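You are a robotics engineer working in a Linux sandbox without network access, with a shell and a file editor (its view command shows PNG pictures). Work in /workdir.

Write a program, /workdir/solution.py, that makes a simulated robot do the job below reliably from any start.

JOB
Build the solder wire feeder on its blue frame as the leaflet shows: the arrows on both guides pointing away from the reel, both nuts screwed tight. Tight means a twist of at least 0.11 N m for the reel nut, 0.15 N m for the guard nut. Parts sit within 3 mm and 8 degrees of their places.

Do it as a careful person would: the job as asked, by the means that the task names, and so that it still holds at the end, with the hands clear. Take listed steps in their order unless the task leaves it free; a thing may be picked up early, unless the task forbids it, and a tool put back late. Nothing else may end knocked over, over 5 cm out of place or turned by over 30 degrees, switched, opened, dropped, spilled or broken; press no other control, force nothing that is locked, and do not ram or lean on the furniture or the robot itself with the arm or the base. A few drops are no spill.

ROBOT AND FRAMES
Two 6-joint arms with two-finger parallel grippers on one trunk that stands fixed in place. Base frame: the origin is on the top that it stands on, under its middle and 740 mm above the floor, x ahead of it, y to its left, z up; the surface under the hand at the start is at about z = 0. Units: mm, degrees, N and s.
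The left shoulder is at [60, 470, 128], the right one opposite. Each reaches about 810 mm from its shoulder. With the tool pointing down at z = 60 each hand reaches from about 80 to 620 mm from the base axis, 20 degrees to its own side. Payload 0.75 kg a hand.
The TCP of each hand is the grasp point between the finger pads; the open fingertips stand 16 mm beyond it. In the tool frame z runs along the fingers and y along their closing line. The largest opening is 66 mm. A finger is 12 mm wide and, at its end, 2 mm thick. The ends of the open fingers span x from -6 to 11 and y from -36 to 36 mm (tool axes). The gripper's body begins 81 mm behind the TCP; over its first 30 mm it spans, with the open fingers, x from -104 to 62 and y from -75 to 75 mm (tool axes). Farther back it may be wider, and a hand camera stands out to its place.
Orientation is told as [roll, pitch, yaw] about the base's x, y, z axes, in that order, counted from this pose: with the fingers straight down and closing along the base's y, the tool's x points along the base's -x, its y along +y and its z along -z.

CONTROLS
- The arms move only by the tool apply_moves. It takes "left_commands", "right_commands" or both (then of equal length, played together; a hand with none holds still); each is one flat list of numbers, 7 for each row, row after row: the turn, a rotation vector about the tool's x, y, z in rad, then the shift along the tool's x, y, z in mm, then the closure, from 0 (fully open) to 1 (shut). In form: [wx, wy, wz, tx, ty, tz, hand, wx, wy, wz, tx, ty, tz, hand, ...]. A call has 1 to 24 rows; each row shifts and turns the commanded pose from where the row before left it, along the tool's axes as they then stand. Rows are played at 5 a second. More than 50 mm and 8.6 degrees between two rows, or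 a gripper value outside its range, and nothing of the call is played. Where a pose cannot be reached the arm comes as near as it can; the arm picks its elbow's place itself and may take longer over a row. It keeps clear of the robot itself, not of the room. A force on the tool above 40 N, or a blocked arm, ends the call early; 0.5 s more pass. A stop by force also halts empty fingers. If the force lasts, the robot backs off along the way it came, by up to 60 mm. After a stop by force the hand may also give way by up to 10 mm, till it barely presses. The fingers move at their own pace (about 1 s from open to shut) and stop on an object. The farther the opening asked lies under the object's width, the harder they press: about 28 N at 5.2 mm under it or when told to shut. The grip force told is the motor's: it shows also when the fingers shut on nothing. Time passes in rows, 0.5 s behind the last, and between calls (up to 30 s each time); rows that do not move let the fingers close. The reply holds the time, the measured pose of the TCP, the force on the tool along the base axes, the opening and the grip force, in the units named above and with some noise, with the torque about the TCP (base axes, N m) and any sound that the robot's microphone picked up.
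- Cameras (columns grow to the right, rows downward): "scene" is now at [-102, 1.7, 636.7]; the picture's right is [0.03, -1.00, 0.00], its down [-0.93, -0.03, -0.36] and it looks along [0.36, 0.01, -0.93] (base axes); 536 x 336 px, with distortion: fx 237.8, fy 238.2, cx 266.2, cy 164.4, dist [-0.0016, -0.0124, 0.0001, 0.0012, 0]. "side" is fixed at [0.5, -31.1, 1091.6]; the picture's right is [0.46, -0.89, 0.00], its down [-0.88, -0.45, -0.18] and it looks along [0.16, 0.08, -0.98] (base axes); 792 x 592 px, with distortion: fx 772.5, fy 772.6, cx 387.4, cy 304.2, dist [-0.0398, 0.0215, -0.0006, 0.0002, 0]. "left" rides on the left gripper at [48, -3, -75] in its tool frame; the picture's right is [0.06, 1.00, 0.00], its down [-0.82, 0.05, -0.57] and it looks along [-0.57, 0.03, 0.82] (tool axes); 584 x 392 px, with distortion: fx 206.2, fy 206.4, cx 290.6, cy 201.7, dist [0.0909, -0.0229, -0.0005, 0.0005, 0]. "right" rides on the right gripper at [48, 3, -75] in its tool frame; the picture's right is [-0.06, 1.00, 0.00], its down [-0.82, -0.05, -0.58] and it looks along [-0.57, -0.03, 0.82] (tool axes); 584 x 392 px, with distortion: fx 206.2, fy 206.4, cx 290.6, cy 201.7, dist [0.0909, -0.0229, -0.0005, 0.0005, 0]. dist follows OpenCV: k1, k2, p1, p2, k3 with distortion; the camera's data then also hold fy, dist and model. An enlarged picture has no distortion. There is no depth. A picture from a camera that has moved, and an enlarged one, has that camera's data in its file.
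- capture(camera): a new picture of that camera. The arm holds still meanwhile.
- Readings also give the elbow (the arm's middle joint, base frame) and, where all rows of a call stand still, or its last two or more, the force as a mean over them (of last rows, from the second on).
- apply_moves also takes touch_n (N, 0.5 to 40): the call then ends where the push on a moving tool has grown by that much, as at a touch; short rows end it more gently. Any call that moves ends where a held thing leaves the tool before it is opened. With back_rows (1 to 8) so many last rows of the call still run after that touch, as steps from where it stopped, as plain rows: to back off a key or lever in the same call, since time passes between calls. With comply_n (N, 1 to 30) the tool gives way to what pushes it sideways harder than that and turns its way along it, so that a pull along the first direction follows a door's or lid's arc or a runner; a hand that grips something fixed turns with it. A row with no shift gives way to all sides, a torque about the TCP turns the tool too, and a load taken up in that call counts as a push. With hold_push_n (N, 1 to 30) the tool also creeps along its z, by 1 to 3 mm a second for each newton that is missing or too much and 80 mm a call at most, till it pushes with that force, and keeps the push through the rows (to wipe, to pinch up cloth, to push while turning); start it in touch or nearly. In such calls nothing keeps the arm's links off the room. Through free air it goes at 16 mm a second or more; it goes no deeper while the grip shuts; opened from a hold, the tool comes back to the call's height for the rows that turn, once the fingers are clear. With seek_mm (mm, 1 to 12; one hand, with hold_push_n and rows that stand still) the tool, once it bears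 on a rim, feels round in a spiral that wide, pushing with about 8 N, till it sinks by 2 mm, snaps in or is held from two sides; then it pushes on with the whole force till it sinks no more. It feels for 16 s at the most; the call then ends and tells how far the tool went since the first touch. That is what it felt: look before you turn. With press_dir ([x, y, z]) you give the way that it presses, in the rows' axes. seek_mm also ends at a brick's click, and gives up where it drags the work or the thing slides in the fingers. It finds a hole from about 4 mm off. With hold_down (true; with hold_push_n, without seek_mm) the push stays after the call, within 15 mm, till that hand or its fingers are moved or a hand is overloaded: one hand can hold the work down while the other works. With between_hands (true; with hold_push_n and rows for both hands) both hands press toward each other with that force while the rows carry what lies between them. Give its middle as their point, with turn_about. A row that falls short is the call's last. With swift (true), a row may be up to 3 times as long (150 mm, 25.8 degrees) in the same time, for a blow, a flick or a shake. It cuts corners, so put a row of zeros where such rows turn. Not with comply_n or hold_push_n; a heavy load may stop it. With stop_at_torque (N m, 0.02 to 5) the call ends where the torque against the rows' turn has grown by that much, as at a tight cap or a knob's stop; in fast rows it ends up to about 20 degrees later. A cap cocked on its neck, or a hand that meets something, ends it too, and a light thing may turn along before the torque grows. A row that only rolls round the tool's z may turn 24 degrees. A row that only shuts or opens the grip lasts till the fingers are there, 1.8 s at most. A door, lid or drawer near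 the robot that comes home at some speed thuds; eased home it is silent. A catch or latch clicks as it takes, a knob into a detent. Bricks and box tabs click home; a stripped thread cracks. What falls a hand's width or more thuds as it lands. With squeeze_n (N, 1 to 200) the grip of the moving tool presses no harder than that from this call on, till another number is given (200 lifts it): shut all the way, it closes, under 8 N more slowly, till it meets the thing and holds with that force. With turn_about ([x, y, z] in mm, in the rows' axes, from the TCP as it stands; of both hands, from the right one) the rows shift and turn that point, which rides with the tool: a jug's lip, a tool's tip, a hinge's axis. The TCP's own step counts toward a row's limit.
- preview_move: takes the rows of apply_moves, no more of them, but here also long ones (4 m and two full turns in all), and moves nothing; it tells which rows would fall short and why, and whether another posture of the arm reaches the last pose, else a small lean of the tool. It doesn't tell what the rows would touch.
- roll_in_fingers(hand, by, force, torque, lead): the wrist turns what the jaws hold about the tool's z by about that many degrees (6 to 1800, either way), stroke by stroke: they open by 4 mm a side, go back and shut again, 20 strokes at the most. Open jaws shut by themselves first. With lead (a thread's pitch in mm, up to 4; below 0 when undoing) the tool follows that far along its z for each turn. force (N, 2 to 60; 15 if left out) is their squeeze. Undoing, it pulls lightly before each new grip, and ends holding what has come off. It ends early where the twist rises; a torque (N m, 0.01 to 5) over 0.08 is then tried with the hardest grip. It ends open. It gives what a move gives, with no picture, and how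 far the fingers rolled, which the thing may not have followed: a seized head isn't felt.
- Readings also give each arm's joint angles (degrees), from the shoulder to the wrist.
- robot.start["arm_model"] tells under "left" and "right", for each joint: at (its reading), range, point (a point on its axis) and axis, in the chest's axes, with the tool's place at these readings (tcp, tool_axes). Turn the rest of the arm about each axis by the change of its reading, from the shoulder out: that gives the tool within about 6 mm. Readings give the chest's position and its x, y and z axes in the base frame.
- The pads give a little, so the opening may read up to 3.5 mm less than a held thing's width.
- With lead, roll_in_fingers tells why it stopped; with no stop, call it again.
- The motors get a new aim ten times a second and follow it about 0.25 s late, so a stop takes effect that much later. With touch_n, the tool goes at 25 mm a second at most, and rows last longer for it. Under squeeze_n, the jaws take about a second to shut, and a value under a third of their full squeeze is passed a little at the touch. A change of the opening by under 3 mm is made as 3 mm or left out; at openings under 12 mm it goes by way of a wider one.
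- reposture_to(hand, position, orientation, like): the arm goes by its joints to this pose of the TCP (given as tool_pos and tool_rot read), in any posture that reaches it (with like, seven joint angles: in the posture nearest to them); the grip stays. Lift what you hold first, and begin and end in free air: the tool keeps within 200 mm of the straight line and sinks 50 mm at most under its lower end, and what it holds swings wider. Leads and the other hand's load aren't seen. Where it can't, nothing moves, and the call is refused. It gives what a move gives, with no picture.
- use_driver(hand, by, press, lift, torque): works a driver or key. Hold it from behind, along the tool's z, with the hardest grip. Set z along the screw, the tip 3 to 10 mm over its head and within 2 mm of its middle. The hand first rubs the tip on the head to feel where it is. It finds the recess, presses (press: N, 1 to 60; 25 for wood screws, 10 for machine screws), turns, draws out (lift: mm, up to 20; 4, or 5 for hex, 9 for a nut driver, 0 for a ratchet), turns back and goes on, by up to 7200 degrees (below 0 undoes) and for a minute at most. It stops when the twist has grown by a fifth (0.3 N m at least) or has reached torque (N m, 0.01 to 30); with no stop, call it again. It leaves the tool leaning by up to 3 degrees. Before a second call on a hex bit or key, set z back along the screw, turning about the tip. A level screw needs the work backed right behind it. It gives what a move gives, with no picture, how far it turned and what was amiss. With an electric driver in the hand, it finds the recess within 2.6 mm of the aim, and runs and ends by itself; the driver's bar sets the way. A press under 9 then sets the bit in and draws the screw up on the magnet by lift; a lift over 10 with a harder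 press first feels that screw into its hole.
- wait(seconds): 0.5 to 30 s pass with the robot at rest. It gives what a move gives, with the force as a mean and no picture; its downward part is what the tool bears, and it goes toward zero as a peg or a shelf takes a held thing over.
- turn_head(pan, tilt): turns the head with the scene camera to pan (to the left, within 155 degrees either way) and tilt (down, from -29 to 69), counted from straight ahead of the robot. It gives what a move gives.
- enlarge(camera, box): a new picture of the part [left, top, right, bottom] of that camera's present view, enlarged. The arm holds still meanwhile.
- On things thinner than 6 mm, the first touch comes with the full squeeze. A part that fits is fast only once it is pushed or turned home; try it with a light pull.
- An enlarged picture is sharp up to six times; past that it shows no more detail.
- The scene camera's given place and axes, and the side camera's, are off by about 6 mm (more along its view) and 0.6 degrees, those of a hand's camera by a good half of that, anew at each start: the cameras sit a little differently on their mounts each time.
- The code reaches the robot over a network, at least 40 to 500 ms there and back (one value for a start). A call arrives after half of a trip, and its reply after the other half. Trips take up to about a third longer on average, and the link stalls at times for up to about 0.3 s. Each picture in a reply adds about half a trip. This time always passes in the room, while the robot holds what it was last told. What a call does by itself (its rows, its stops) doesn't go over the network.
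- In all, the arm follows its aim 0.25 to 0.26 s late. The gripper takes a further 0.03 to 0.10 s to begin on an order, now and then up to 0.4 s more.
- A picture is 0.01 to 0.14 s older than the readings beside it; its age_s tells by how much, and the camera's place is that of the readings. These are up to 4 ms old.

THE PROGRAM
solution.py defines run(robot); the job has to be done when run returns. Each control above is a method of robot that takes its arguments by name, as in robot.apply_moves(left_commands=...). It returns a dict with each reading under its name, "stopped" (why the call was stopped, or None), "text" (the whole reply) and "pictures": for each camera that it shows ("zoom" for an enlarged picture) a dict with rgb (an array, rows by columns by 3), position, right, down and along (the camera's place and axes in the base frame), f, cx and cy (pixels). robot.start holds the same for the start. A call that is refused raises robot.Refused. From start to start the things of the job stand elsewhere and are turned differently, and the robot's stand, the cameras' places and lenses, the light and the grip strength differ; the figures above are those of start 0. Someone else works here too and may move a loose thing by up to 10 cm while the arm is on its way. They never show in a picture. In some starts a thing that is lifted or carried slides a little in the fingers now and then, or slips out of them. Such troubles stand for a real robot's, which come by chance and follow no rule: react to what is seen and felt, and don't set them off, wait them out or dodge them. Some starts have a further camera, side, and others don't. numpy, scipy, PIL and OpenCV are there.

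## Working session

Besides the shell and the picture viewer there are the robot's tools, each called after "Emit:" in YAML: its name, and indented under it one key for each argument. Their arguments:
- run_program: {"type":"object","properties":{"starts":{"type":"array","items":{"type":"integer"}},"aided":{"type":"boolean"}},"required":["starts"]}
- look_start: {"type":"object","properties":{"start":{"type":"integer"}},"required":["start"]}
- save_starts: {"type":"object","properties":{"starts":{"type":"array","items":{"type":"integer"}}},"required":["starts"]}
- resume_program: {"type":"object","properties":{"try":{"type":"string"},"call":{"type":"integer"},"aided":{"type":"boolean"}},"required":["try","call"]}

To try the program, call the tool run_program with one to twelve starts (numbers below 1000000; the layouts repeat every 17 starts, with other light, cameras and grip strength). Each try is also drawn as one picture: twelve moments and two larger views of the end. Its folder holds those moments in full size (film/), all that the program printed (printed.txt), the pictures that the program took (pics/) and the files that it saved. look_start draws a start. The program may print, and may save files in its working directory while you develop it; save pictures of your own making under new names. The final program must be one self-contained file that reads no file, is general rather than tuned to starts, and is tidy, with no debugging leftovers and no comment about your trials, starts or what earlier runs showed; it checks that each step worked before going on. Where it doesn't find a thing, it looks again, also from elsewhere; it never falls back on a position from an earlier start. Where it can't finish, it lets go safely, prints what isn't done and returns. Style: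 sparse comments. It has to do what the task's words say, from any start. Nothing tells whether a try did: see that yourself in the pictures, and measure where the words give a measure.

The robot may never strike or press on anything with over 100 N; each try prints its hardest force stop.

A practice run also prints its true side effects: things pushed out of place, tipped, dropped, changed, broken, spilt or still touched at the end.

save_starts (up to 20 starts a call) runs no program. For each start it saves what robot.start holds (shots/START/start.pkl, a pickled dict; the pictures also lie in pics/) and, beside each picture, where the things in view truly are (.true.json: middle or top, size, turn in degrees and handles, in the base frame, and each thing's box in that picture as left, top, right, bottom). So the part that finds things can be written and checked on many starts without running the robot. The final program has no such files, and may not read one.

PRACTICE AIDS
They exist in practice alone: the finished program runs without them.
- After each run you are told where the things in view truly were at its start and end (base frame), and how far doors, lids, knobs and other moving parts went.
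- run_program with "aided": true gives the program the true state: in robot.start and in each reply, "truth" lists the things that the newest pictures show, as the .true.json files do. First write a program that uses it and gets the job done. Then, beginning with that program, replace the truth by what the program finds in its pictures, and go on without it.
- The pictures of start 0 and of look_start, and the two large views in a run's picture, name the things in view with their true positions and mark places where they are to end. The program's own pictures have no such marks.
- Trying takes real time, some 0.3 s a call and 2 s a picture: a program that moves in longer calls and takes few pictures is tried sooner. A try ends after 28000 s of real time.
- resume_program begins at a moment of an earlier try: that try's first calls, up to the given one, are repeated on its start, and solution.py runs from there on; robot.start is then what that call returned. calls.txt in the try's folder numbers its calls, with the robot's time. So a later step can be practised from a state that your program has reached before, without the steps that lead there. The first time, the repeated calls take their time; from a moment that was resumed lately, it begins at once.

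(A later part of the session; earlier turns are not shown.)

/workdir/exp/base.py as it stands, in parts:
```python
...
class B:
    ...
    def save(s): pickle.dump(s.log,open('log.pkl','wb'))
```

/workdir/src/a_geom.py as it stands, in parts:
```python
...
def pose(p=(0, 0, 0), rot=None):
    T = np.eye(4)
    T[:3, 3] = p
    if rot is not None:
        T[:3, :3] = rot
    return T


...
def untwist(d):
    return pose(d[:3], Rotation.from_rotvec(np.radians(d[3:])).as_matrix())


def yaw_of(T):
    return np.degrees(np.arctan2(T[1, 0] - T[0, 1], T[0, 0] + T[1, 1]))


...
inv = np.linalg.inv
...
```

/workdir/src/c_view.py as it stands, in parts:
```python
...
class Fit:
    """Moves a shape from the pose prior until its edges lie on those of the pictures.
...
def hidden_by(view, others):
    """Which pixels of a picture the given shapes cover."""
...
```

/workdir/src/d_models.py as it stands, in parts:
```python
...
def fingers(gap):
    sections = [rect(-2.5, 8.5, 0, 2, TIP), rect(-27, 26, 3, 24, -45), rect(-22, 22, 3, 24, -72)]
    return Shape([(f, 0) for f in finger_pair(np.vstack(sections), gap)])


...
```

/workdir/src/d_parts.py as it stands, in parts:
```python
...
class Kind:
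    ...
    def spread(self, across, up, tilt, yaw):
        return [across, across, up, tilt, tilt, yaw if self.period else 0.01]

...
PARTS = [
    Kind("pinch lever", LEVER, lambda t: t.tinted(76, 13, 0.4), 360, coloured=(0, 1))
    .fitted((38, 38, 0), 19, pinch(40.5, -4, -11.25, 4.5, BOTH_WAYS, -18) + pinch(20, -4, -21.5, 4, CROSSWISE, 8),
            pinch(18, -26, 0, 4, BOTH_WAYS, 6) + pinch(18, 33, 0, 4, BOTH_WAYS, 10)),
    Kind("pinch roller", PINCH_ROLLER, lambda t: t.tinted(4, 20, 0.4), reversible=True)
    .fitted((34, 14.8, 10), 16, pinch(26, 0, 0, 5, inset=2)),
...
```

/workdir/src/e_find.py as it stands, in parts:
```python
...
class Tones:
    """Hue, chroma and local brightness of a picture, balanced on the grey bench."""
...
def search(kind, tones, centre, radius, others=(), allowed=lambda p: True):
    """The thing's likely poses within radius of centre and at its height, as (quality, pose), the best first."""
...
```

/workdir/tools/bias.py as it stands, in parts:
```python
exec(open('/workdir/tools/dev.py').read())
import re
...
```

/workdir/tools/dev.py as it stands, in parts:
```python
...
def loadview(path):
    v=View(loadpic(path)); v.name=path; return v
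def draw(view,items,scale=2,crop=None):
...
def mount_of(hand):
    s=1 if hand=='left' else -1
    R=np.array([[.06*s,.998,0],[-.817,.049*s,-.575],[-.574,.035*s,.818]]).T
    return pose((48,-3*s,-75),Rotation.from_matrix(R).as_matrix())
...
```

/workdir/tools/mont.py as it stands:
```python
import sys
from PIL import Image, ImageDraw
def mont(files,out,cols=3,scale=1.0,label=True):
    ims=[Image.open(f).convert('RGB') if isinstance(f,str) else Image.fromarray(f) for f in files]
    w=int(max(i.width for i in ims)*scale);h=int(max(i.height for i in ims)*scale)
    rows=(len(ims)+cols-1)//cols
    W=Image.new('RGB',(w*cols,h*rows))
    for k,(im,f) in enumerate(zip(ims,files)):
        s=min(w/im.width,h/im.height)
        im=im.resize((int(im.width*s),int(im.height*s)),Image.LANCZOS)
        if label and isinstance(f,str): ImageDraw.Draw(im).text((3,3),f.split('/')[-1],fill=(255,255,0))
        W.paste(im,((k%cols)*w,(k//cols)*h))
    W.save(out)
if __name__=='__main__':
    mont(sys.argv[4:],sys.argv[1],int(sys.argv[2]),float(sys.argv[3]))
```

Emit:
run_program:
  starts: [75,76,77,78,79,80,81,82,83,84,85,86]

```text
start 75: the program ran to its end; ended at 945 s after 908 calls; force stops 0; side effects: none; picture: runs/031_start75/film.png
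truly, at the start (base frame, mm): feeder frame middle [280.0, -30.0, 46.0], turned 85.0 degrees; cork brake disc middle [78.0, 299.0, 6.0], turned 142.0 degrees; wire reel middle [91.0, 51.0, 18.0], turned 3.0 degrees; pinch lever middle [377.0, 321.0, 13.0], turned 59.0 degrees; drive roller middle [120.0, -172.0, 8.0], turned 111.0 degrees; pinch roller middle [139.0, -71.0, 8.0], turned -16.0 degrees; inlet guide middle [265.0, 130.0, 14.0], turned 104.0 degrees; outlet guide middle [293.0, -238.0, 14.0], turned -33.0 degrees; roller guard middle [362.0, -355.0, 7.0], turned -172.0 degrees; reel nut middle [178.0, 185.0, 10.0], turned 32.0 degrees; guard nut middle [197.0, -250.0, 10.0], turned 84.0 degrees; leaflet middle [485.0, 8.0, 133.0], turned -94.0 degrees
truly, at the end (base frame, mm): feeder frame middle [280.0, -33.0, 46.0], turned 83.0 degrees; cork brake disc middle [250.0, -96.0, 38.0], turned 92.0 degrees; wire reel middle [250.0, -96.0, 61.0], turned 12.0 degrees; pinch lever middle [254.0, 8.0, 45.0], turned 83.0 degrees; drive roller middle [295.0, -1.0, 50.0], turned 23.0 degrees; pinch roller middle [269.0, 3.0, 50.0], turned 38.0 degrees; inlet guide middle [277.0, -38.0, 46.0], turned 83.0 degrees; outlet guide middle [287.0, 46.0, 46.0], turned 83.0 degrees; roller guard middle [296.0, 3.0, 69.0], turned 83.0 degrees; reel nut middle [250.0, -96.0, 89.0], turned 11.0 degrees; guard nut middle [329.0, -5.0, 85.0], turned 62.0 degrees; corner bracket middle [517.0, 458.0, 22.0], turned -89.0 degrees; corner bracket middle [517.0, 510.0, 22.0], turned -93.0 degrees; corner bracket middle [518.0, 405.0, 22.0], turned -92.0 degrees; spare bracket bin middle [540.0, 460.0, 35.0], turned -88.0 degrees; corner bracket middle [560.0, 462.0, 22.0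], turned -85.0 degrees
Trying again: the outlet guide is not where it was
The feeder is built.

start 76: the program ran to its end; ended at 1086 s after 1011 calls; force stops 0; side effects: none; picture: runs/031_start76/film.png
truly, at the start (base frame, mm): feeder frame middle [223.0, 86.0, 46.0], turned 71.0 degrees; cork brake disc middle [18.0, 296.0, 6.0], turned -83.0 degrees; wire reel middle [369.0, 234.0, 18.0], turned -103.0 degrees; pinch lever middle [214.0, 529.0, 13.0], turned 154.0 degrees; drive roller middle [299.0, -161.0, 8.0], turned 89.0 degrees; pinch roller middle [387.0, -47.0, 8.0], turned 26.0 degrees; inlet guide middle [324.0, -262.0, 14.0], turned -140.0 degrees; outlet guide middle [103.0, -122.0, 14.0], turned 120.0 degrees; roller guard middle [434.0, -196.0, 7.0], turned -20.0 degrees; reel nut middle [254.0, 300.0, 10.0], turned -56.0 degrees; guard nut middle [44.0, -243.0, 10.0], turned 46.0 degrees; leaflet middle [569.0, 137.0, 133.0], turned -94.0 degrees
truly, at the end (base frame, mm): feeder frame middle [223.0, 86.0, 46.0], turned 71.0 degrees; cork brake disc middle [181.0, 31.0, 38.0], turned -103.0 degrees; wire reel middle [180.0, 31.0, 61.0], turned -138.0 degrees; pinch lever middle [206.0, 131.0, 45.0], turned 71.0 degrees; drive roller middle [245.0, 114.0, 50.0], turned 71.0 degrees; pinch roller middle [220.0, 122.0, 50.0], turned 82.0 degrees; inlet guide middle [219.0, 82.0, 46.0], turned 71.0 degrees; outlet guide middle [247.0, 161.0, 46.0], turned 71.0 degrees; roller guard middle [246.0, 118.0, 69.0], turned 71.0 degrees; reel nut middle [180.0, 31.0, 89.0], turned -139.0 degrees; guard nut middle [276.0, 103.0, 85.0], turned 105.0 degrees
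Trying again: the roller guard slipped out of the fingers
The feeder is built.

start 77: the program ran to its end; ended at 896 s after 770 calls; force stops 0; side effects: none; picture: runs/031_start77/film.png
truly, at the start (base frame, mm): feeder frame middle [172.0, -13.0, 46.0], turned 2.0 degrees; cork brake disc middle [375.0, -6.0, 6.0], turned -163.0 degrees; wire reel middle [298.0, 190.0, 18.0], turned -75.0 degrees; pinch lever middle [191.0, 131.0, 13.0], turned 105.0 degrees; drive roller middle [278.0, -330.0, 8.0], turned -47.0 degrees; pinch roller middle [343.0, -173.0, 8.0], turned 86.0 degrees; inlet guide middle [408.0, 87.0, 14.0], turned 149.0 degrees; outlet guide middle [58.0, -189.0, 14.0], turned 92.0 degrees; roller guard middle [257.0, -178.0, 7.0], turned -177.0 degrees; reel nut middle [207.0, 316.0, 10.0], turned -159.0 degrees; guard nut middle [226.0, -376.0, 10.0], turned -109.0 degrees; leaflet middle [555.0, -39.0, 133.0], turned -91.0 degrees; terminal block middle [619.0, -398.0, 13.0], turned -95.0 degrees; terminal block middle [622.0, -471.0, 13.0], turned -85.0 degrees; terminal block middle [617.0, -539.0, 13.0], turned -91.0 degrees
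truly, at the end (base frame, mm): feeder frame middle [171.0, -12.0, 46.0], turned 1.0 degrees; cork brake disc middle [105.0, 9.0, 38.0], turned -116.0 degrees; wire reel middle [105.0, 9.0, 61.0], turned -72.0 degrees; pinch lever middle [208.0, 20.0, 45.0], turned 1.0 degrees; drive roller middle [206.0, -22.0, 50.0], turned 2.0 degrees; pinch roller middle [204.0, 4.0, 50.0], turned 89.0 degrees; inlet guide middle [166.0, -10.0, 46.0], turned 1.0 degrees; outlet guide middle [251.0, -8.0, 46.0], turned 1.0 degrees; roller guard middle [209.0, -23.0, 69.0], turned 1.0 degrees; reel nut middle [105.0, 9.0, 89.0], turned 70.0 degrees; guard nut middle [206.0, -56.0, 85.0], turned -180.0 degrees; corner bracket middle [567.0, 458.0, 22.0], turned -89.0 degrees
The feeder is built.

start 78: the program ran to its end; ended at 1142 s after 820 calls; force stops 0; side effects: none; picture: runs/031_start78/film.png
truly, at the start (base frame, mm): feeder frame middle [193.0, 83.0, 46.0], turned 166.0 degrees; cork brake disc middle [378.0, 88.0, 6.0], turned 17.0 degrees; wire reel middle [389.0, 278.0, 18.0], turned 125.0 degrees; pinch lever middle [206.0, 428.0, 13.0], turned 102.0 degrees; drive roller middle [374.0, 192.0, 8.0], turned 4.0 degrees; pinch roller middle [328.0, -86.0, 8.0], turned 175.0 degrees; inlet guide middle [262.0, -93.0, 14.0], turned -75.0 degrees; outlet guide middle [197.0, -43.0, 14.0], turned -127.0 degrees; roller guard middle [323.0, -228.0, 7.0], turned -137.0 degrees; reel nut middle [224.0, 243.0, 10.0], turned -100.0 degrees; guard nut middle [404.0, 1.0, 10.0], turned -153.0 degrees; leaflet middle [565.0, 135.0, 133.0], turned -86.0 degrees; corner bracket middle [568.0, 504.0, 22.0], turned -92.0 degrees; terminal block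 middle [619.0, -298.0, 13.0], turned -95.0 degrees; corner bracket middle [613.0, 510.0, 22.0], turned -85.0 degrees
truly, at the end (base frame, mm): feeder frame middle [193.0, 84.0, 46.0], turned 166.0 degrees; cork brake disc middle [252.0, 47.0, 38.0], turned 3.0 degrees; wire reel middle [252.0, 47.0, 61.0], turned 98.0 degrees; pinch lever middle [149.0, 63.0, 45.0], turned 166.0 degrees; drive roller middle [163.0, 103.0, 50.0], turned -14.0 degrees; pinch roller middle [157.0, 77.0, 50.0], turned -123.0 degrees; inlet guide middle [197.0, 81.0, 46.0], turned 167.0 degrees; outlet guide middle [115.0, 101.0, 46.0], turned 166.0 degrees; roller guard middle [159.0, 105.0, 69.0], turned 166.0 degrees; reel nut middle [252.0, 47.0, 89.0], turned -68.0 degrees; guard nut middle [171.0, 136.0, 85.0], turned -89.0 degrees; corner bracket middle [568.0, 504.0, 22.0], turned -92.0 degrees
Trying again: the pinch lever is not where it was
The feeder is built.

start 79: the program ran to its end; ended at 977 s after 873 calls; force stops 0; side effects: none; picture: runs/031_start79/film.png
truly, at the start (base frame, mm): feeder frame middle [199.0, 65.0, 46.0], turned -99.0 degrees; cork brake disc middle [367.0, 303.0, 6.0], turned 164.0 degrees; wire reel middle [133.0, 247.0, 18.0], turned 125.0 degrees; pinch lever middle [265.0, 389.0, 13.0], turned 47.0 degrees; drive roller middle [258.0, -158.0, 8.0], turned 149.0 degrees; pinch roller middle [250.0, -287.0, 8.0], turned 77.0 degrees; inlet guide middle [31.0, -235.0, 14.0], turned 45.0 degrees; outlet guide middle [205.0, -199.0, 14.0], turned 97.0 degrees; roller guard middle [391.0, -287.0, 7.0], turned 119.0 degrees; reel nut middle [340.0, 214.0, 10.0], turned -158.0 degrees; guard nut middle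 [41.0, -162.0, 10.0], turned -81.0 degrees; corner bracket middle [567.0, 458.0, 22.0], turned -89.0 degrees; corner bracket middle [567.0, 510.0, 22.0], turned -93.0 degrees; corner bracket middle [568.0, 405.0, 22.0], turned -92.0 degrees; spare bracket bin middle [590.0, 460.0, 35.0], turned -88.0 degrees; corner bracket middle [610.0, 462.0, 22.0], turned -85.0 degrees
truly, at the end (base frame, mm): feeder frame middle [196.0, 65.0, 46.0], turned -98.0 degrees; cork brake disc middle [227.0, 127.0, 38.0], turned -159.0 degrees; wire reel middle [227.0, 128.0, 61.0], turned -92.0 degrees; pinch lever middle [221.0, 23.0, 45.0], turned -98.0 degrees; drive roller middle [181.0, 33.0, 50.0], turned -97.0 degrees; pinch roller middle [207.0, 30.0, 50.0], turned 39.0 degrees; inlet guide middle [199.0, 70.0, 46.0], turned -97.0 degrees; outlet guide middle [188.0, -14.0, 46.0], turned -98.0 degrees; roller guard middle [180.0, 29.0, 69.0], turned -98.0 degrees; reel nut middle [227.0, 127.0, 89.0], turned -60.0 degrees; guard nut middle [147.0, 37.0, 85.0], turned -113.0 degrees
Trying again: the roller guard has slid in the fingers
Trying again: the roller guard slipped out of the fingers
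Trying again: the roller guard slipped out of the fingers
Trying again: the cork brake disc is not where it was
The feeder is built.

start 80: the program ran to its end; ended at 1346 s after 900 calls; force stops 0; side effects: none; picture: runs/031_start80/film.png
truly, at the start (base frame, mm): feeder frame middle [233.0, 133.0, 46.0], turned -92.0 degrees; cork brake disc middle [305.0, 318.0, 6.0], turned 70.0 degrees; wire reel middle [267.0, -52.0, 18.0], turned -93.0 degrees; pinch lever middle [84.0, 118.0, 13.0], turned 62.0 degrees; drive roller middle [133.0, -113.0, 8.0], turned 52.0 degrees; pinch roller middle [326.0, 199.0, 8.0], turned -3.0 degrees; inlet guide middle [347.0, -177.0, 14.0], turned -66.0 degrees; outlet guide middle [394.0, -100.0, 14.0], turned 117.0 degrees; roller guard middle [388.0, -258.0, 7.0], turned -104.0 degrees; reel nut middle [207.0, 422.0, 10.0], turned 173.0 degrees; guard nut middle [221.0, -224.0, 10.0], turned -21.0 degrees; leaflet middle [554.0, 87.0, 133.0], turned -85.0 degrees
truly, at the end (base frame, mm): feeder frame middle [232.0, 133.0, 46.0], turned -92.0 degrees; wire reel middle [256.0, 198.0, 61.0], turned -48.0 degrees; pinch lever middle [262.0, 94.0, 45.0], turned -91.0 degrees; drive roller middle [220.0, 100.0, 50.0], turned -151.0 degrees; pinch roller middle [247.0, 98.0, 50.0], turned 117.0 degrees; inlet guide middle [234.0, 138.0, 46.0], turned -92.0 degrees; outlet guide middle [232.0, 54.0, 46.0], turned -92.0 degrees; roller guard middle [219.0, 96.0, 69.0], turned -92.0 degrees; reel nut middle [256.0, 198.0, 89.0], turned -111.0 degrees; guard nut middle [186.0, 100.0, 85.0], turned -99.0 degrees; corner bracket middle [568.0, 504.0, 22.0], turned -92.0 degrees
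Trying again: the cork brake disc slipped out of the fingers
The feeder is built.

start 81: the program ran to its end; ended at 989 s after 790 calls; force stops 0; side effects: none; picture: runs/031_start81/film.png
truly, at the start (base frame, mm): feeder frame middle [200.0, 79.0, 46.0], turned -1.0 degrees; cork brake disc middle [194.0, 342.0, 6.0], turned 149.0 degrees; wire reel middle [288.0, 339.0, 18.0], turned -62.0 degrees; pinch lever middle [358.0, 499.0, 13.0], turned 138.0 degrees; drive roller middle [203.0, -195.0, 8.0], turned -44.0 degrees; pinch roller middle [189.0, -126.0, 8.0], turned 109.0 degrees; inlet guide middle [56.0, -299.0, 14.0], turned -133.0 degrees; outlet guide middle [55.0, -98.0, 14.0], turned 48.0 degrees; roller guard middle [287.0, -83.0, 7.0], turned -118.0 degrees; reel nut middle [241.0, 184.0, 10.0], turned -88.0 degrees; guard nut middle [197.0, -273.0, 10.0], turned 6.0 degrees; leaflet middle [508.0, 198.0, 133.0], turned -92.0 degrees; terminal block middle [569.0, -298.0, 13.0], turned -95.0 degrees; terminal block middle [572.0, -371.0, 13.0], turned -85.0 degrees; terminal block middle [567.0, -439.0, 13.0], turned -91.0 degrees
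truly, at the end (base frame, mm): feeder frame middle [200.0, 80.0, 46.0], turned -3.0 degrees; cork brake disc middle [135.0, 105.0, 38.0], turned -49.0 degrees; wire reel middle [135.0, 105.0, 61.0], turned -170.0 degrees; pinch lever middle [239.0, 109.0, 45.0], turned -3.0 degrees; drive roller middle [233.0, 67.0, 50.0], turned -63.0 degrees; pinch roller middle [235.0, 94.0, 50.0], turned -179.0 degrees; inlet guide middle [195.0, 82.0, 46.0], turned -3.0 degrees; outlet guide middle [279.0, 79.0, 46.0], turned -3.0 degrees; roller guard middle [237.0, 67.0, 69.0], turned -3.0 degrees; reel nut middle [135.0, 105.0, 89.0], turned 179.0 degrees; guard nut middle [232.0, 34.0, 85.0], turned -88.0 degrees; corner bracket middle [518.0, 504.0, 22.0], turned -92.0 degrees; corner bracket middle [517.0, 558.0, 22.0], turned -89.0 degrees; corner bracket middle [517.0, 610.0, 22.0], turned -93.0 degrees; spare bracket bin middle [540.0, 560.0, 35.0], turned -88.0 degrees; terminal block middle [567.0, -439.0, 13.0], turned -91.0 degrees
The feeder is built.

start 82: the program ran to its end; ended at 1136 s after 771 calls; force stops 0; side effects: none; picture: runs/031_start82/film.png
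truly, at the start (base frame, mm): feeder frame middle [181.0, -33.0, 46.0], turned -171.0 degrees; cork brake disc middle [312.0, 277.0, 6.0], turned 151.0 degrees; wire reel middle [376.0, 66.0, 18.0], turned 56.0 degrees; pinch lever middle [59.0, 274.0, 13.0], turned -82.0 degrees; drive roller middle [246.0, -166.0, 8.0], turned -87.0 degrees; pinch roller middle [266.0, -281.0, 8.0], turned -89.0 degrees; inlet guide middle [296.0, 171.0, 14.0], turned -145.0 degrees; outlet guide middle [216.0, -242.0, 14.0], turned 113.0 degrees; roller guard middle [79.0, -310.0, 7.0], turned -137.0 degrees; reel nut middle [378.0, 200.0, 10.0], turned 169.0 degrees; guard nut middle [278.0, -382.0, 10.0], turned 109.0 degrees; corner bracket middle [567.0, 458.0, 22.0], turned -89.0 degrees; corner bracket middle [567.0, 510.0, 22.0], turned -93.0 degrees; corner bracket middle [568.0, 405.0, 22.0], turned -92.0 degrees; spare bracket bin middle [590.0, 460.0, 35.0], turned -88.0 degrees; corner bracket middle [610.0, 462.0, 22.0], turned -85.0 degrees
truly, at the end (base frame, mm): feeder frame middle [182.0, -29.0, 46.0], turned -169.0 degrees; cork brake disc middle [251.0, -37.0, 38.0], turned 162.0 degrees; wire reel middle [251.0, -38.0, 61.0], turned 113.0 degrees; pinch lever middle [151.0, -66.0, 45.0], turned -169.0 degrees; drive roller middle [147.0, -24.0, 50.0], turned -49.0 degrees; pinch roller middle [152.0, -50.0, 50.0], turned -122.0 degrees; inlet guide middle [187.0, -30.0, 46.0], turned -169.0 degrees; outlet guide middle [104.0, -46.0, 46.0], turned -169.0 degrees; roller guard middle [142.0, -25.0, 69.0], turned -169.0 degrees; reel nut middle [251.0, -38.0, 89.0], turned -165.0 degrees; guard nut middle [140.0, 9.0, 85.0], turned 159.0 degrees;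 corner bracket middle [567.0, 458.0, 22.0], turned -89.0 degrees; corner bracket middle [567.0, 510.0, 22.0], turned -93.0 degrees
The feeder is built.

start 83: the program ran to its end; ended at 1048 s after 886 calls; force stops 0; side effects: none; picture: runs/031_start83/film.png
truly, at the start (base frame, mm): feeder frame middle [203.0, -74.0, 46.0], turned -175.0 degrees; cork brake disc middle [228.0, 262.0, 6.0], turned -124.0 degrees; wire reel middle [344.0, 62.0, 18.0], turned 45.0 degrees; pinch lever middle [83.0, 134.0, 13.0], turned 87.0 degrees; drive roller middle [203.0, 135.0, 8.0], turned 55.0 degrees; pinch roller middle [319.0, -333.0, 8.0], turned -165.0 degrees; inlet guide middle [180.0, -254.0, 14.0], turned 166.0 degrees; outlet guide middle [363.0, -193.0, 14.0], turned 179.0 degrees; roller guard middle [274.0, -415.0, 7.0], turned 74.0 degrees; reel nut middle [134.0, 224.0, 10.0], turned 92.0 degrees; guard nut middle [265.0, -232.0, 10.0], turned 90.0 degrees; corner bracket middle [517.0, 458.0, 22.0], turned -89.0 degrees; corner bracket middle [517.0, 510.0, 22.0], turned -93.0 degrees; corner bracket middle [518.0, 404.0, 22.0], turned -92.0 degrees; spare bracket bin middle [540.0, 460.0, 35.0], turned -88.0 degrees; corner bracket middle [560.0, 462.0, 22.0], turned -85.0 degrees
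truly, at the end (base frame, mm): feeder frame middle [203.0, -74.0, 46.0], turned -176.0 degrees; cork brake disc middle [271.0, -91.0, 38.0], turned -150.0 degrees; wire reel middle [270.0, -91.0, 61.0], turned 4.0 degrees; pinch lever middle [168.0, -107.0, 45.0], turned -176.0 degrees; drive roller middle [168.0, -65.0, 50.0], turned 65.0 degrees; pinch roller middle [170.0, -92.0, 50.0], turned -146.0 degrees; inlet guide middle [208.0, -76.0, 46.0], turned -176.0 degrees; outlet guide middle [124.0, -82.0, 46.0], turned -176.0 degrees; roller guard middle [164.0, -65.0, 69.0], turned -176.0 degrees; reel nut middle [271.0, -91.0, 89.0], turned 155.0 degrees; guard nut middle [166.0, -32.0, 85.0], turned 135.0 degrees; corner bracket middle [517.0, 458.0, 22.0], turned -89.0 degrees; corner bracket middle [517.0, 510.0, 22.0], turned -93.0 degrees; corner bracket middle [518.0, 404.0, 22.0], turned -92.0 degrees; spare bracket bin middle [540.0, 460.0, 35.0], turned -88.0 degrees; corner bracket middle [560.0, 462.0, 22.0], turned -85.0 degrees
Trying again: the wire reel is not where it was
The feeder is built.

start 84: the program ran to its end; ended at 975 s after 585 calls; force stops 0; side effects: none; picture: runs/031_start84/film.png
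truly, at the start (base frame, mm): feeder frame middle [174.0, 138.0, 46.0], turned -159.0 degrees; cork brake disc middle [144.0, 2.0, 6.0], turned 144.0 degrees; wire reel middle [246.0, 354.0, 18.0], turned 72.0 degrees; pinch lever middle [300.0, 467.0, 13.0], turned -38.0 degrees; drive roller middle [302.0, 12.0, 8.0], turned 22.0 degrees; pinch roller middle [380.0, 173.0, 8.0], turned -14.0 degrees; inlet guide middle [207.0, -113.0, 14.0], turned -179.0 degrees; outlet guide middle [363.0, -43.0, 14.0], turned -143.0 degrees; roller guard middle [387.0, -169.0, 7.0], turned 170.0 degrees; reel nut middle [254.0, 270.0, 10.0], turned -112.0 degrees; guard nut middle [152.0, -218.0, 10.0], turned 85.0 degrees; leaflet middle [579.0, 28.0, 133.0], turned -92.0 degrees; terminal block middle [619.0, -298.0, 13.0], turned -95.0 degrees; terminal block middle [622.0, -371.0, 13.0], turned -85.0 degrees
truly, at the end (base frame, mm): feeder frame middle [174.0, 138.0, 46.0], turned -159.0 degrees; cork brake disc middle [144.0, 2.0, 6.0], turned 144.0 degrees; wire reel middle [246.0, 354.0, 18.0], turned 72.0 degrees; pinch lever middle [149.0, 96.0, 45.0], turned -160.0 degrees; drive roller middle [138.0, 136.0, 50.0], turned 20.0 degrees; pinch roller middle [148.0, 112.0, 50.0], turned 6.0 degrees; inlet guide middle [179.0, 138.0, 46.0], turned -159.0 degrees; outlet guide middle [100.0, 108.0, 46.0], turned -159.0 degrees; roller guard middle [387.0, -169.0, 7.0], turned 170.0 degrees; reel nut middle [254.0, 270.0, 10.0], turned -112.0 degrees; guard nut middle [152.0, -218.0, 10.0], turned 85.0 degrees
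Trying again: the roller guard is not where it was
Trying again: the roller guard is not where it was
Trying again: the roller guard is not where it was
Trying again: the roller guard is not where it was
Trying again: the roller guard is not where it was
Trying again: the roller guard is not where it was
Trying again: the roller guard is not where it was
Trying again: the roller guard is not where it was
Stopped: the roller guard could not be fitted
Not done: roller guard, guard nut, cork brake disc, wire reel, reel nut

start 85: the program ran to its end; ended at 871 s after 789 calls; force stops 0; side effects: none; picture: runs/031_start85/film.png
truly, at the start (base frame, mm): feeder frame middle [161.0, 27.0, 46.0], turned -93.0 degrees; cork brake disc middle [319.0, 338.0, 6.0], turned 90.0 degrees; wire reel middle [107.0, 189.0, 18.0], turned 138.0 degrees; pinch lever middle [212.0, 419.0, 13.0], turned 114.0 degrees; drive roller middle [306.0, 23.0, 8.0], turned -45.0 degrees; pinch roller middle [98.0, -141.0, 8.0], turned 74.0 degrees; inlet guide middle [8.0, 132.0, 14.0], turned 153.0 degrees; outlet guide middle [219.0, -160.0, 14.0], turned -83.0 degrees; roller guard middle [307.0, -246.0, 7.0], turned -171.0 degrees; reel nut middle [187.0, 242.0, 10.0], turned 171.0 degrees; guard nut middle [42.0, -161.0, 10.0], turned -105.0 degrees; leaflet middle [473.0, 64.0, 133.0], turned -89.0 degrees; terminal block middle [519.0, -298.0, 13.0], turned -95.0 degrees; terminal block middle [522.0, -371.0, 13.0], turned -85.0 degrees; terminal block middle [517.0, -439.0, 13.0], turned -91.0 degrees
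truly, at the end (base frame, mm): feeder frame middle [161.0, 26.0, 46.0], turned -93.0 degrees; cork brake disc middle [186.0, 91.0, 38.0], turned 147.0 degrees; wire reel middle [186.0, 92.0, 61.0], turned 164.0 degrees; pinch lever middle [189.0, -13.0, 45.0], turned -93.0 degrees; drive roller middle [148.0, -7.0, 50.0], turned -154.0 degrees; pinch roller middle [174.0, -8.0, 50.0], turned 26.0 degrees; inlet guide middle [163.0, 31.0, 46.0], turned -93.0 degrees; outlet guide middle [159.0, -53.0, 46.0], turned -93.0 degrees; roller guard middle [147.0, -11.0, 69.0], turned -93.0 degrees; reel nut middle [186.0, 91.0, 89.0], turned -132.0 degrees; guard nut middle [114.0, -5.0, 85.0], turned -139.0 degrees; corner bracket middle [468.0, 504.0, 22.0], turned -92.0 degrees; corner bracket middle [467.0, 558.0, 22.0], turned -89.0 degrees; spare bracket bin middle [490.0, 560.0, 35.0], turned -88.0 degrees; corner bracket middle [467.0, 610.0, 22.0], turned -93.0 degrees; corner bracket middle [513.0, 510.0, 22.0], turned -85.0 degrees
The feeder is built.

start 86: the program ran to its end; ended at 878 s after 792 calls; force stops 0; side effects: none; picture: runs/031_start86/film.png
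truly, at the start (base frame, mm): feeder frame middle [251.0, 66.0, 46.0], turned -7.0 degrees; cork brake disc middle [178.0, 256.0, 6.0], turned 2.0 degrees; wire reel middle [95.0, 289.0, 18.0], turned -152.0 degrees; pinch lever middle [304.0, 341.0, 13.0], turned -168.0 degrees; drive roller middle [292.0, 209.0, 8.0], turned -40.0 degrees; pinch roller middle [303.0, -337.0, 8.0], turned 40.0 degrees; inlet guide middle [206.0, -168.0, 14.0], turned -127.0 degrees; outlet guide middle [88.0, -63.0, 14.0], turned 166.0 degrees; roller guard middle [385.0, -95.0, 7.0], turned -33.0 degrees; reel nut middle [208.0, 429.0, 10.0], turned -85.0 degrees; guard nut middle [319.0, -256.0, 10.0], turned 140.0 degrees; leaflet middle [562.0, 85.0, 133.0], turned -88.0 degrees; terminal block middle [619.0, -298.0, 13.0], turned -95.0 degrees; terminal block middle [622.0, -371.0, 13.0], turned -85.0 degrees
truly, at the end (base frame, mm): feeder frame middle [251.0, 67.0, 46.0], turned -9.0 degrees; cork brake disc middle [189.0, 98.0, 38.0], turned 173.0 degrees; wire reel middle [189.0, 98.0, 61.0], turned 125.0 degrees; pinch lever middle [293.0, 91.0, 45.0], turned -9.0 degrees; drive roller middle [283.0, 50.0, 50.0], turned -69.0 degrees; pinch roller middle [287.0, 76.0, 50.0], turned 62.0 degrees; inlet guide middle [247.0, 69.0, 46.0], turned -8.0 degrees; outlet guide middle [330.0, 57.0, 46.0], turned -8.0 degrees; roller guard middle [287.0, 50.0, 69.0], turned -9.0 degrees; reel nut middle [189.0, 98.0, 89.0], turned 87.0 degrees; guard nut middle [278.0, 17.0, 85.0], turned 34.0 degrees; corner bracket middle [568.0, 504.0, 22.0], turned -92.0 degrees
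The feeder is built.
```

```bash
cd /workdir; ls runs/031_start84 | head; ls runs/031_start84/pics | grep png | tail -130 | tr '\n' ' '; tail -90 runs/031_start84/calls.txt | cut -c1-150
```

```text
calls.txt
film
film.png
pics
printed.txt
solution.py
372_zoom.png 373_zoom.png 374_zoom.png 375_zoom.png 376_zoom.png 377_zoom.png 381_left.png 383_zoom.png 386_zoom.png 392_zoom.png 394_zoom.png 395_left.png 397_zoom.png 398_left.png 400_zoom.png 401_left.png 406_zoom.png 409_zoom.png 410_left.png 415_zoom.png 416_left.png 420_scene.png 421_zoom.png 422_zoom.png 423_zoom.png 424_zoom.png 425_zoom.png 426_zoom.png 427_zoom.png 428_zoom.png 429_zoom.png 433_right.png 438_scene.png 439_zoom.png 440_zoom.png 441_zoom.png 442_zoom.png 443_zoom.png 444_zoom.png 445_zoom.png 446_zoom.png 447_zoom.png 450_zoom.png 453_zoom.png 456_zoom.png 462_right.png 466_scene.png 467_zoom.png 468_zoom.png 469_zoom.png 470_zoom.png 471_zoom.png 472_zoom.png 473_zoom.png 474_zoom.png 475_zoom.png 478_zoom.png 481_zoom.png 484_zoom.png 490_right.png 494_scene.png 495_zoom.png 496_zoom.png 497_zoom.png 498_zoom.png 499_zoom.png 500_zoom.png 501_zoom.png 502_zoom.png 503_zoom.png 506_zoom.png 509_zoom.png 512_zoom.png 518_right.png 522_scene.png 523_zoom.png 524_zoom.png 525_zoom.png 526_zoom.png 527_zoom.png 528_zoom.png 529_zoom.png 530_zoom.png 531_zoom.png 534_zoom.png 537_zoom.png 540_zoom.png 546_right.png 550_scene.png 551_zoom.png 552_zoom.png 553_zoom.png 554_zoom.png 555_zoom.png 556_zoom.png 557_zoom.png 558_zoom.png 559_zoom.png 562_zoom.png 565_zoom.png 568_zoom.png 574_right.png 578_scene.png 579_zoom.png 580_zoom.png 581_zoom.png 582_zoom.png 583_zoom.png 584_zoom.png 585_zoom.png 586_zoom.png 587_zoom.png 590_zoom.png 593_zoom.png 596_zoom.png 602_right.png 606_scene.png 607_zoom.png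 608_zoom.png 609_zoom.png 610_zoom.png 611_zoom.png 612_zoom.png 613_zoom.png 614_zoom.png 615_zoom.png 618_zoom.png 621_zoom.png 624_zoom.png 630_right.png 496 765.3 s apply_moves
497 765.6 s enlarge
498 777.6 s preview_move
499 778.0 s preview_move
500 783.7 s apply_moves
501 786.0 s apply_moves
502 786.4 s capture
503 793.1 s apply_moves
504 794.2 s reposture_to
505 795.6 s turn_head
506 796.0 s capture
507 796.5 s enlarge
508 797.1 s enlarge
509 797.7 s enlarge
510 798.2 s enlarge
511 798.8 s enlarge
512 799.4 s enlarge
513 800.0 s enlarge
514 800.5 s enlarge
515 801.1 s enlarge
516 813.8 s apply_moves
517 814.8 s apply_moves
518 815.2 s enlarge
519 819.1 s apply_moves
520 820.2 s apply_moves
521 820.6 s enlarge
522 824.5 s apply_moves
523 825.5 s apply_moves
524 825.9 s enlarge
525 837.4 s preview_move
526 837.8 s preview_move
527 843.5 s apply_moves
528 845.8 s apply_moves
529 846.2 s capture
530 852.9 s apply_moves
531 854.0 s reposture_to
532 855.4 s turn_head
533 855.8 s capture
534 856.4 s enlarge
535 857.0 s enlarge
536 857.5 s enlarge
537 858.1 s enlarge
538 858.6 s enlarge
539 859.2 s enlarge
540 859.8 s enlarge
541 860.4 s enlarge
542 860.9 s enlarge
543 873.8 s apply_moves
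544 874.9 s apply_moves
545 875.3 s enlarge
546 879.2 s apply_moves
547 880.3 s apply_moves
548 880.6 s enlarge
549 884.5 s apply_moves
550 885.6 s apply_moves
551 886.0 s enlarge
552 897.8 s preview_move
553 898.2 s preview_move
554 904.1 s apply_moves
555 906.6 s apply_moves
556 907.0 s capture
557 913.6 s apply_moves
558 914.8 s reposture_to
559 916.1 s turn_head
560 916.5 s capture
561 917.1 s enlarge
562 917.6 s enlarge
563 918.2 s enlarge
564 918.7 s enlarge
565 919.3 s enlarge
566 919.8 s enlarge
567 920.4 s enlarge
568 921.0 s enlarge
569 921.5 s enlarge
570 934.3 s apply_moves
571 935.4 s apply_moves
572 935.8 s enlarge
573 939.7 s apply_moves
574 940.8 s apply_moves
575 941.1 s enlarge
576 945.0 s apply_moves
577 946.1 s apply_moves
578 946.5 s enlarge
579 958.3 s preview_move
580 958.7 s preview_move
581 964.5 s apply_moves
582 966.7 s apply_moves
583 967.1 s capture
584 973.8 s apply_moves
585 974.9 s reposture_to
```

View /workdir/runs/031_start84/film.png

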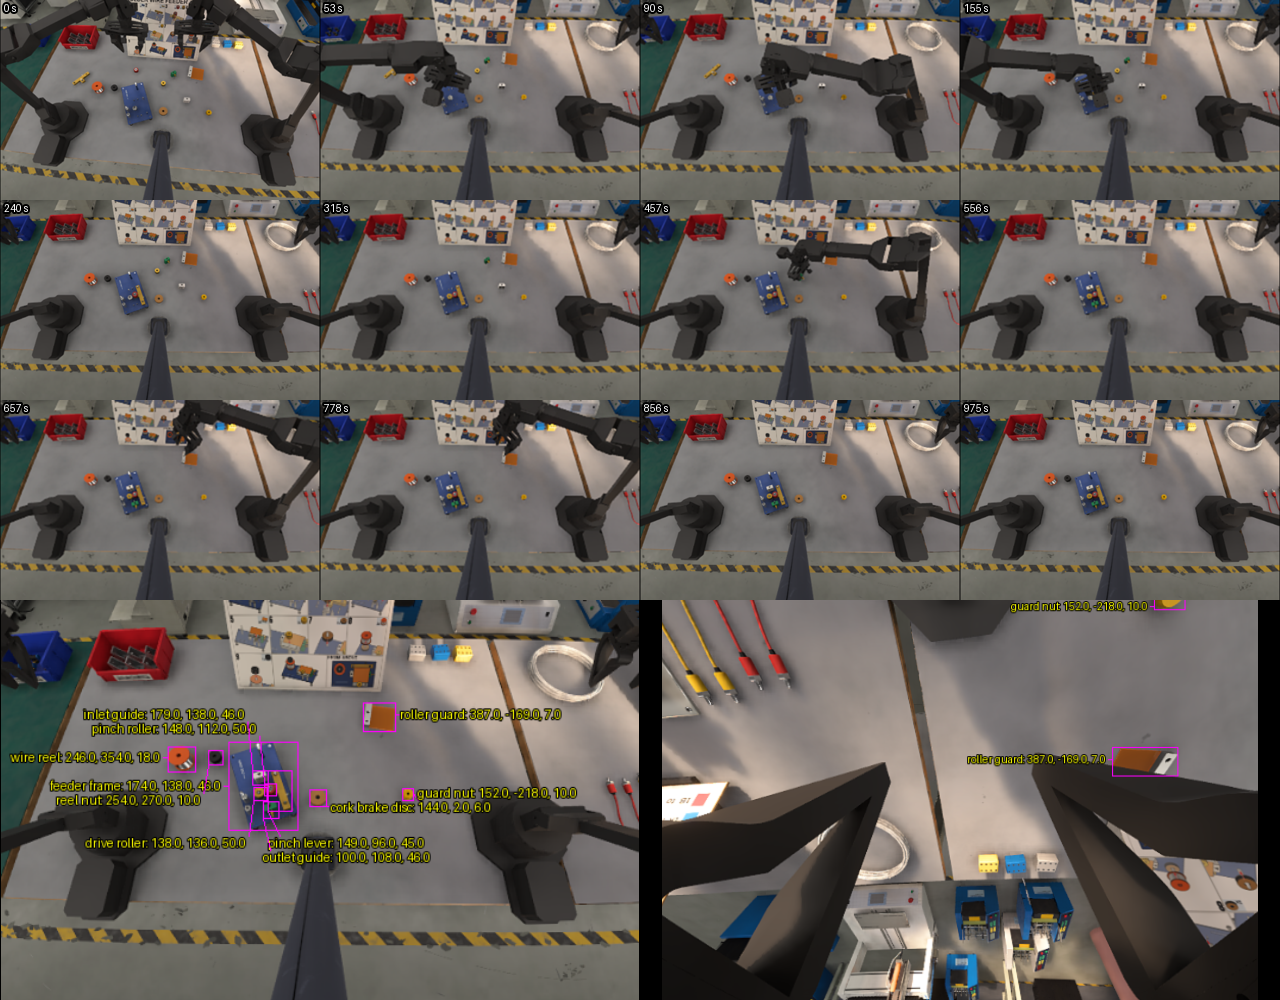

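```bash
cd /workdir; P=runs/031_start84/pics; python3 tools/mont.py /tmp/m.png 2 1.4 $P/433_right.png $P/462_right.png $P/450_zoom.png $P/453_zoom.png
```

```text
(no output)
```

View /tmp/m.png

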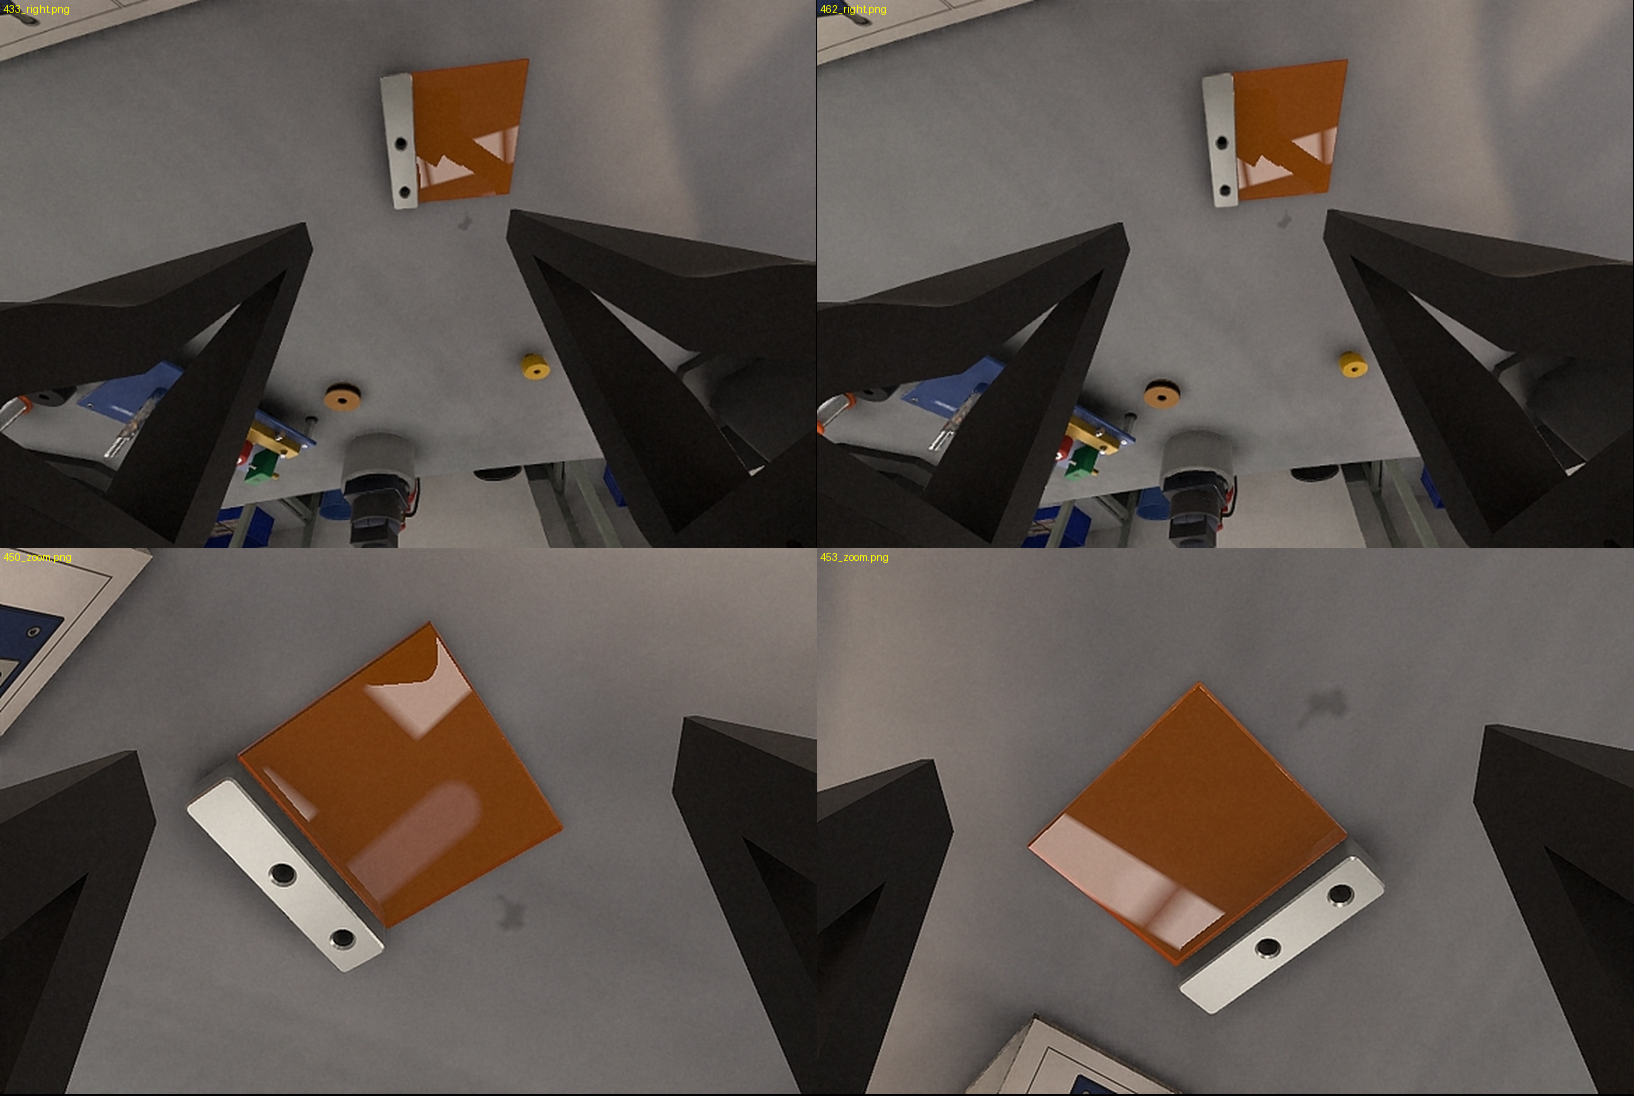

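```bash
cd /workdir; cat > /tmp/g1.py <<'E'
exec(open('/workdir/tools/dev.py').read())
K={k.name:k for k in PARTS}; k=K['roller guard']
for n in ('433','462'):
    v=loadview(f'runs/031_start84/pics/{n}_right.png')
    tool=v.pose@inv(mount_of('right')); cov=[(fingers(66),tool,1.5)]
    t=Tones(v,hidden_by(v,cov))
    print('hue',t.hue[70:80,325:345].mean(),'chroma',t.chroma[70:80,325:345].mean(),'key',k.key(t)[70:80,325:345].mean(), v.pose[:3,3])
    f=search(k,t,np.array([387,-140,0.]),130,cov)
    print([(round(q,2),T[:3,3].round(),round(yaw_of(T))) for q,T in f[:4]])
    if f:
        fit=Fit(k.shape,[v],f[0][1],k.spread(8,5,1,12),others=cov,reach=(4,2,1)); print(fit.score)
Image.fromarray(np.hstack([(k.key(t)*255).astype(np.uint8)[...,None].repeat(3,2),draw(v,[(k.shape,f[0][1],cov)] if f else [],1)])).save('/tmp/m.png')
E
python3 /tmp/g1.py
```

```text
hue 61.686386 chroma 1.2112821 key 0.0 [ 431.9 -145.8  215.9]
[(np.float64(0.84), array([ 393., -131.,    0.]), 171), (np.float64(0.84), array([ 393., -131.,    0.]), 171), (np.float64(0.84), array([ 393., -131.,    0.]), 171), (np.float64(0.84), array([ 393., -131.,    0.]), 171)]
0.7710642611168858
hue 61.175884 chroma 1.1918347 key 0.0 [ 431.7 -144.   220.2]
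[(np.float64(0.83), array([ 392., -131.,    1.]), 172), (np.float64(0.83), array([ 392., -131.,    1.]), 172), (np.float64(0.83), array([ 392., -131.,    1.]), 171), (np.float64(0.83), array([ 392., -131.,    1.]), 171)]
0.768243239098485
```

View /tmp/m.png

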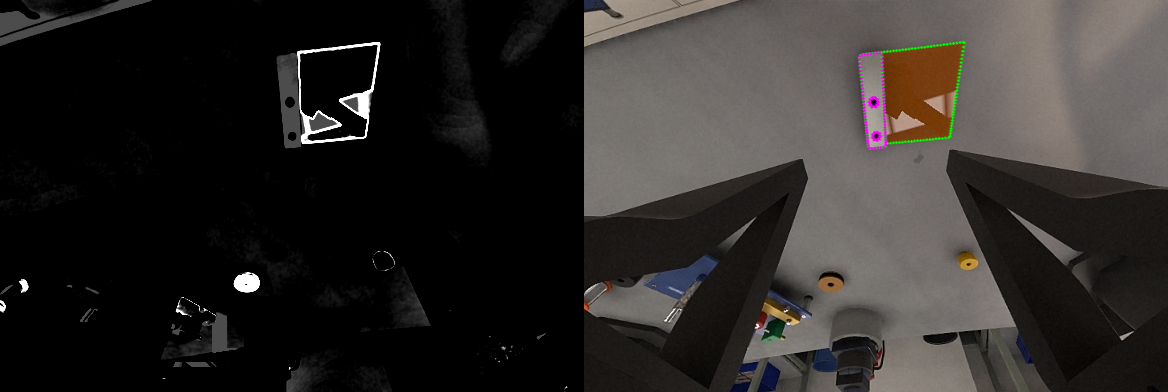

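```bash
cd /workdir; cat > /tmp/g2.py <<'E'
exec(open('/workdir/tools/dev.py').read())
K={k.name:k for k in PARTS}; k=K['roller guard']
rng=np.random.default_rng(0)
for n in ('433','462','490'):
    v=loadview(f'runs/031_start84/pics/{n}_right.png'); P0=v.pose.copy(); out=[]
    for i in range(8):
        v.pose=P0@untwist(rng.normal(size=6)*[2,2,2,1,1,1])
        tool=v.pose@inv(mount_of('right')); cov=[(fingers(66),tool,1.5)]
        t=Tones(v,hidden_by(v,cov))
        f=search(k,t,np.array([393,-136,0.]),130,cov)
        out.append(round(float(f[0][0]),2) if f else None)
    print(n,out)
E
python3 /tmp/g2.py; sed -n 30,80p tools/dev.py; ls shots | wc -l; ls shots/0 shots/0/pics 2>/dev/null
```

```text
433 [0.84, 0.49, 0.48, 0.84, 0.55, 0.84, 0.84, 0.43]
462 [0.48, 0.4, 0.84, 0.39, 0.84, 0.49, 0.84, 0.48]
490 [0.48, 0.35, 0.4, 0.85, 0.5, 0.47, 0.42, 0.85]
def bundle(model,P,free,groups,sched=(2,1.2,.8,.6,.5,.5),psig=3.0,verbose=True):
    """groups: dicts views,T,others,(spread,axes,prior)"""
    P=dict(P);P0=dict(P);nf=len(free)
    pts=lambda P: np.vstack([v for grp in model(P) for v,_ in grp])
    for mm in sched:
        sh=Shape(*model(P)); V0=sh.points
        dV=np.array([(pts({**P,k:P[k]+.01})-V0)/.01 for k in free]) if nf else np.zeros((0,)+V0.shape)
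        for g in groups:
            g['tr']=[t for t in (Trace(sh,g['T'],v,g.get('others',())) for v in g['views']) if len(t.uv)>3]
            for t in g['tr']:
                t.reach=float(np.clip(mm*np.median(t.px_per_mm),2,40)); t.search(t.reach*1.5)
                t.dl=dV[:,t.i]*(1-t.t[:,None])+dV[:,t.j]*t.t[:,None]
        for narrow in (.7,.5,.35):
            n=nf+6*len(groups);H=np.zeros((n,n));b=np.zeros(n)
            H[:nf,:nf]=np.eye(nf)/psig**2; b[:nf]=[(P0[k]-P[k])/psig**2 for k in free]
            for gi,g in enumerate(groups):
                ix=np.r_[np.arange(nf),nf+6*gi+np.arange(6)]
                g.setdefault('prior',g['T'].copy()); A=g['prior']
                S=1/np.square(np.array(g.get('spread',[20,20,20,10,10,10.])))
                H[ix[nf:],ix[nf:]]+=S; b[ix[nf:]]-=S*twist(inv(A)@g['T'])
                for t in g['tr']:
                    gap,merit=t.match(g['T'],max(t.reach*narrow,.8))
                    Jp=t.jacobian(g['T'],g['T'])
                    J=np.c_[np.einsum('knc,nc->nk',t.dl,Jp[:,:3]),Jp]
                    w=.25*merit*t.weight/(.3**2+(.12*t.px_per_mm)**2)
                    H[np.ix_(ix,ix)]+=J.T@(J*w[:,None]); b[ix]+=J.T@(w*gap)
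            d=np.linalg.solve(H,b)
            for k,x in zip(free,d): P[k]+=x
            for gi,g in enumerate(groups):
                g['T']=g['T']@untwist(d[nf+6*gi:nf+6*gi+6])
                for t in g['tr']: t.local=t.local+np.einsum('k,knc->nc',d[:nf],t.dl)
    sd=np.sqrt(np.diag(np.linalg.inv(H)))
    if verbose: print(' '.join(f'{k}={P[k]:.2f}({s:.2f})' for k,s in zip(free,sd)))
    return P
def truth_of(S):
    out={}
    for f in glob.glob(f'/workdir/shots/{S%17}/pics/000_*.true.json'):
        for t in json.load(open(f))['things']:
            o={'pinch lever':(0,-7.5),'inlet guide':(4,0),'outlet guide':(3,0),'roller guard':(0,33.5)}.get(t['name'],(0,0))
            out[t['name']]=shift(*t['centre'][:2],31.7 if t['name']=='feeder frame' else 0)@turn(z=t['yaw'])@shift(-o[0],-o[1],0)
    return out
def LOG(*a): print(*a)
def SHOW(*a): pass
def fits_of(run):
    out=[]
    with open(f'/workdir/runs/{run}/fits.pkl','rb') as f:
        while True:
            try: out.append(pickle.load(f))
            except EOFError: return out
def pics_of(run):
    """call number -> picture file"""
17
shots/0:
pics
start.pkl

shots/0/pics:
000_left.json
000_left.png
000_left.true.json
000_right.json
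000_right.png
000_right.true.json
000_scene.json
000_scene.png
000_scene.true.json
000_side.json
000_side.png
000_side.true.json
```

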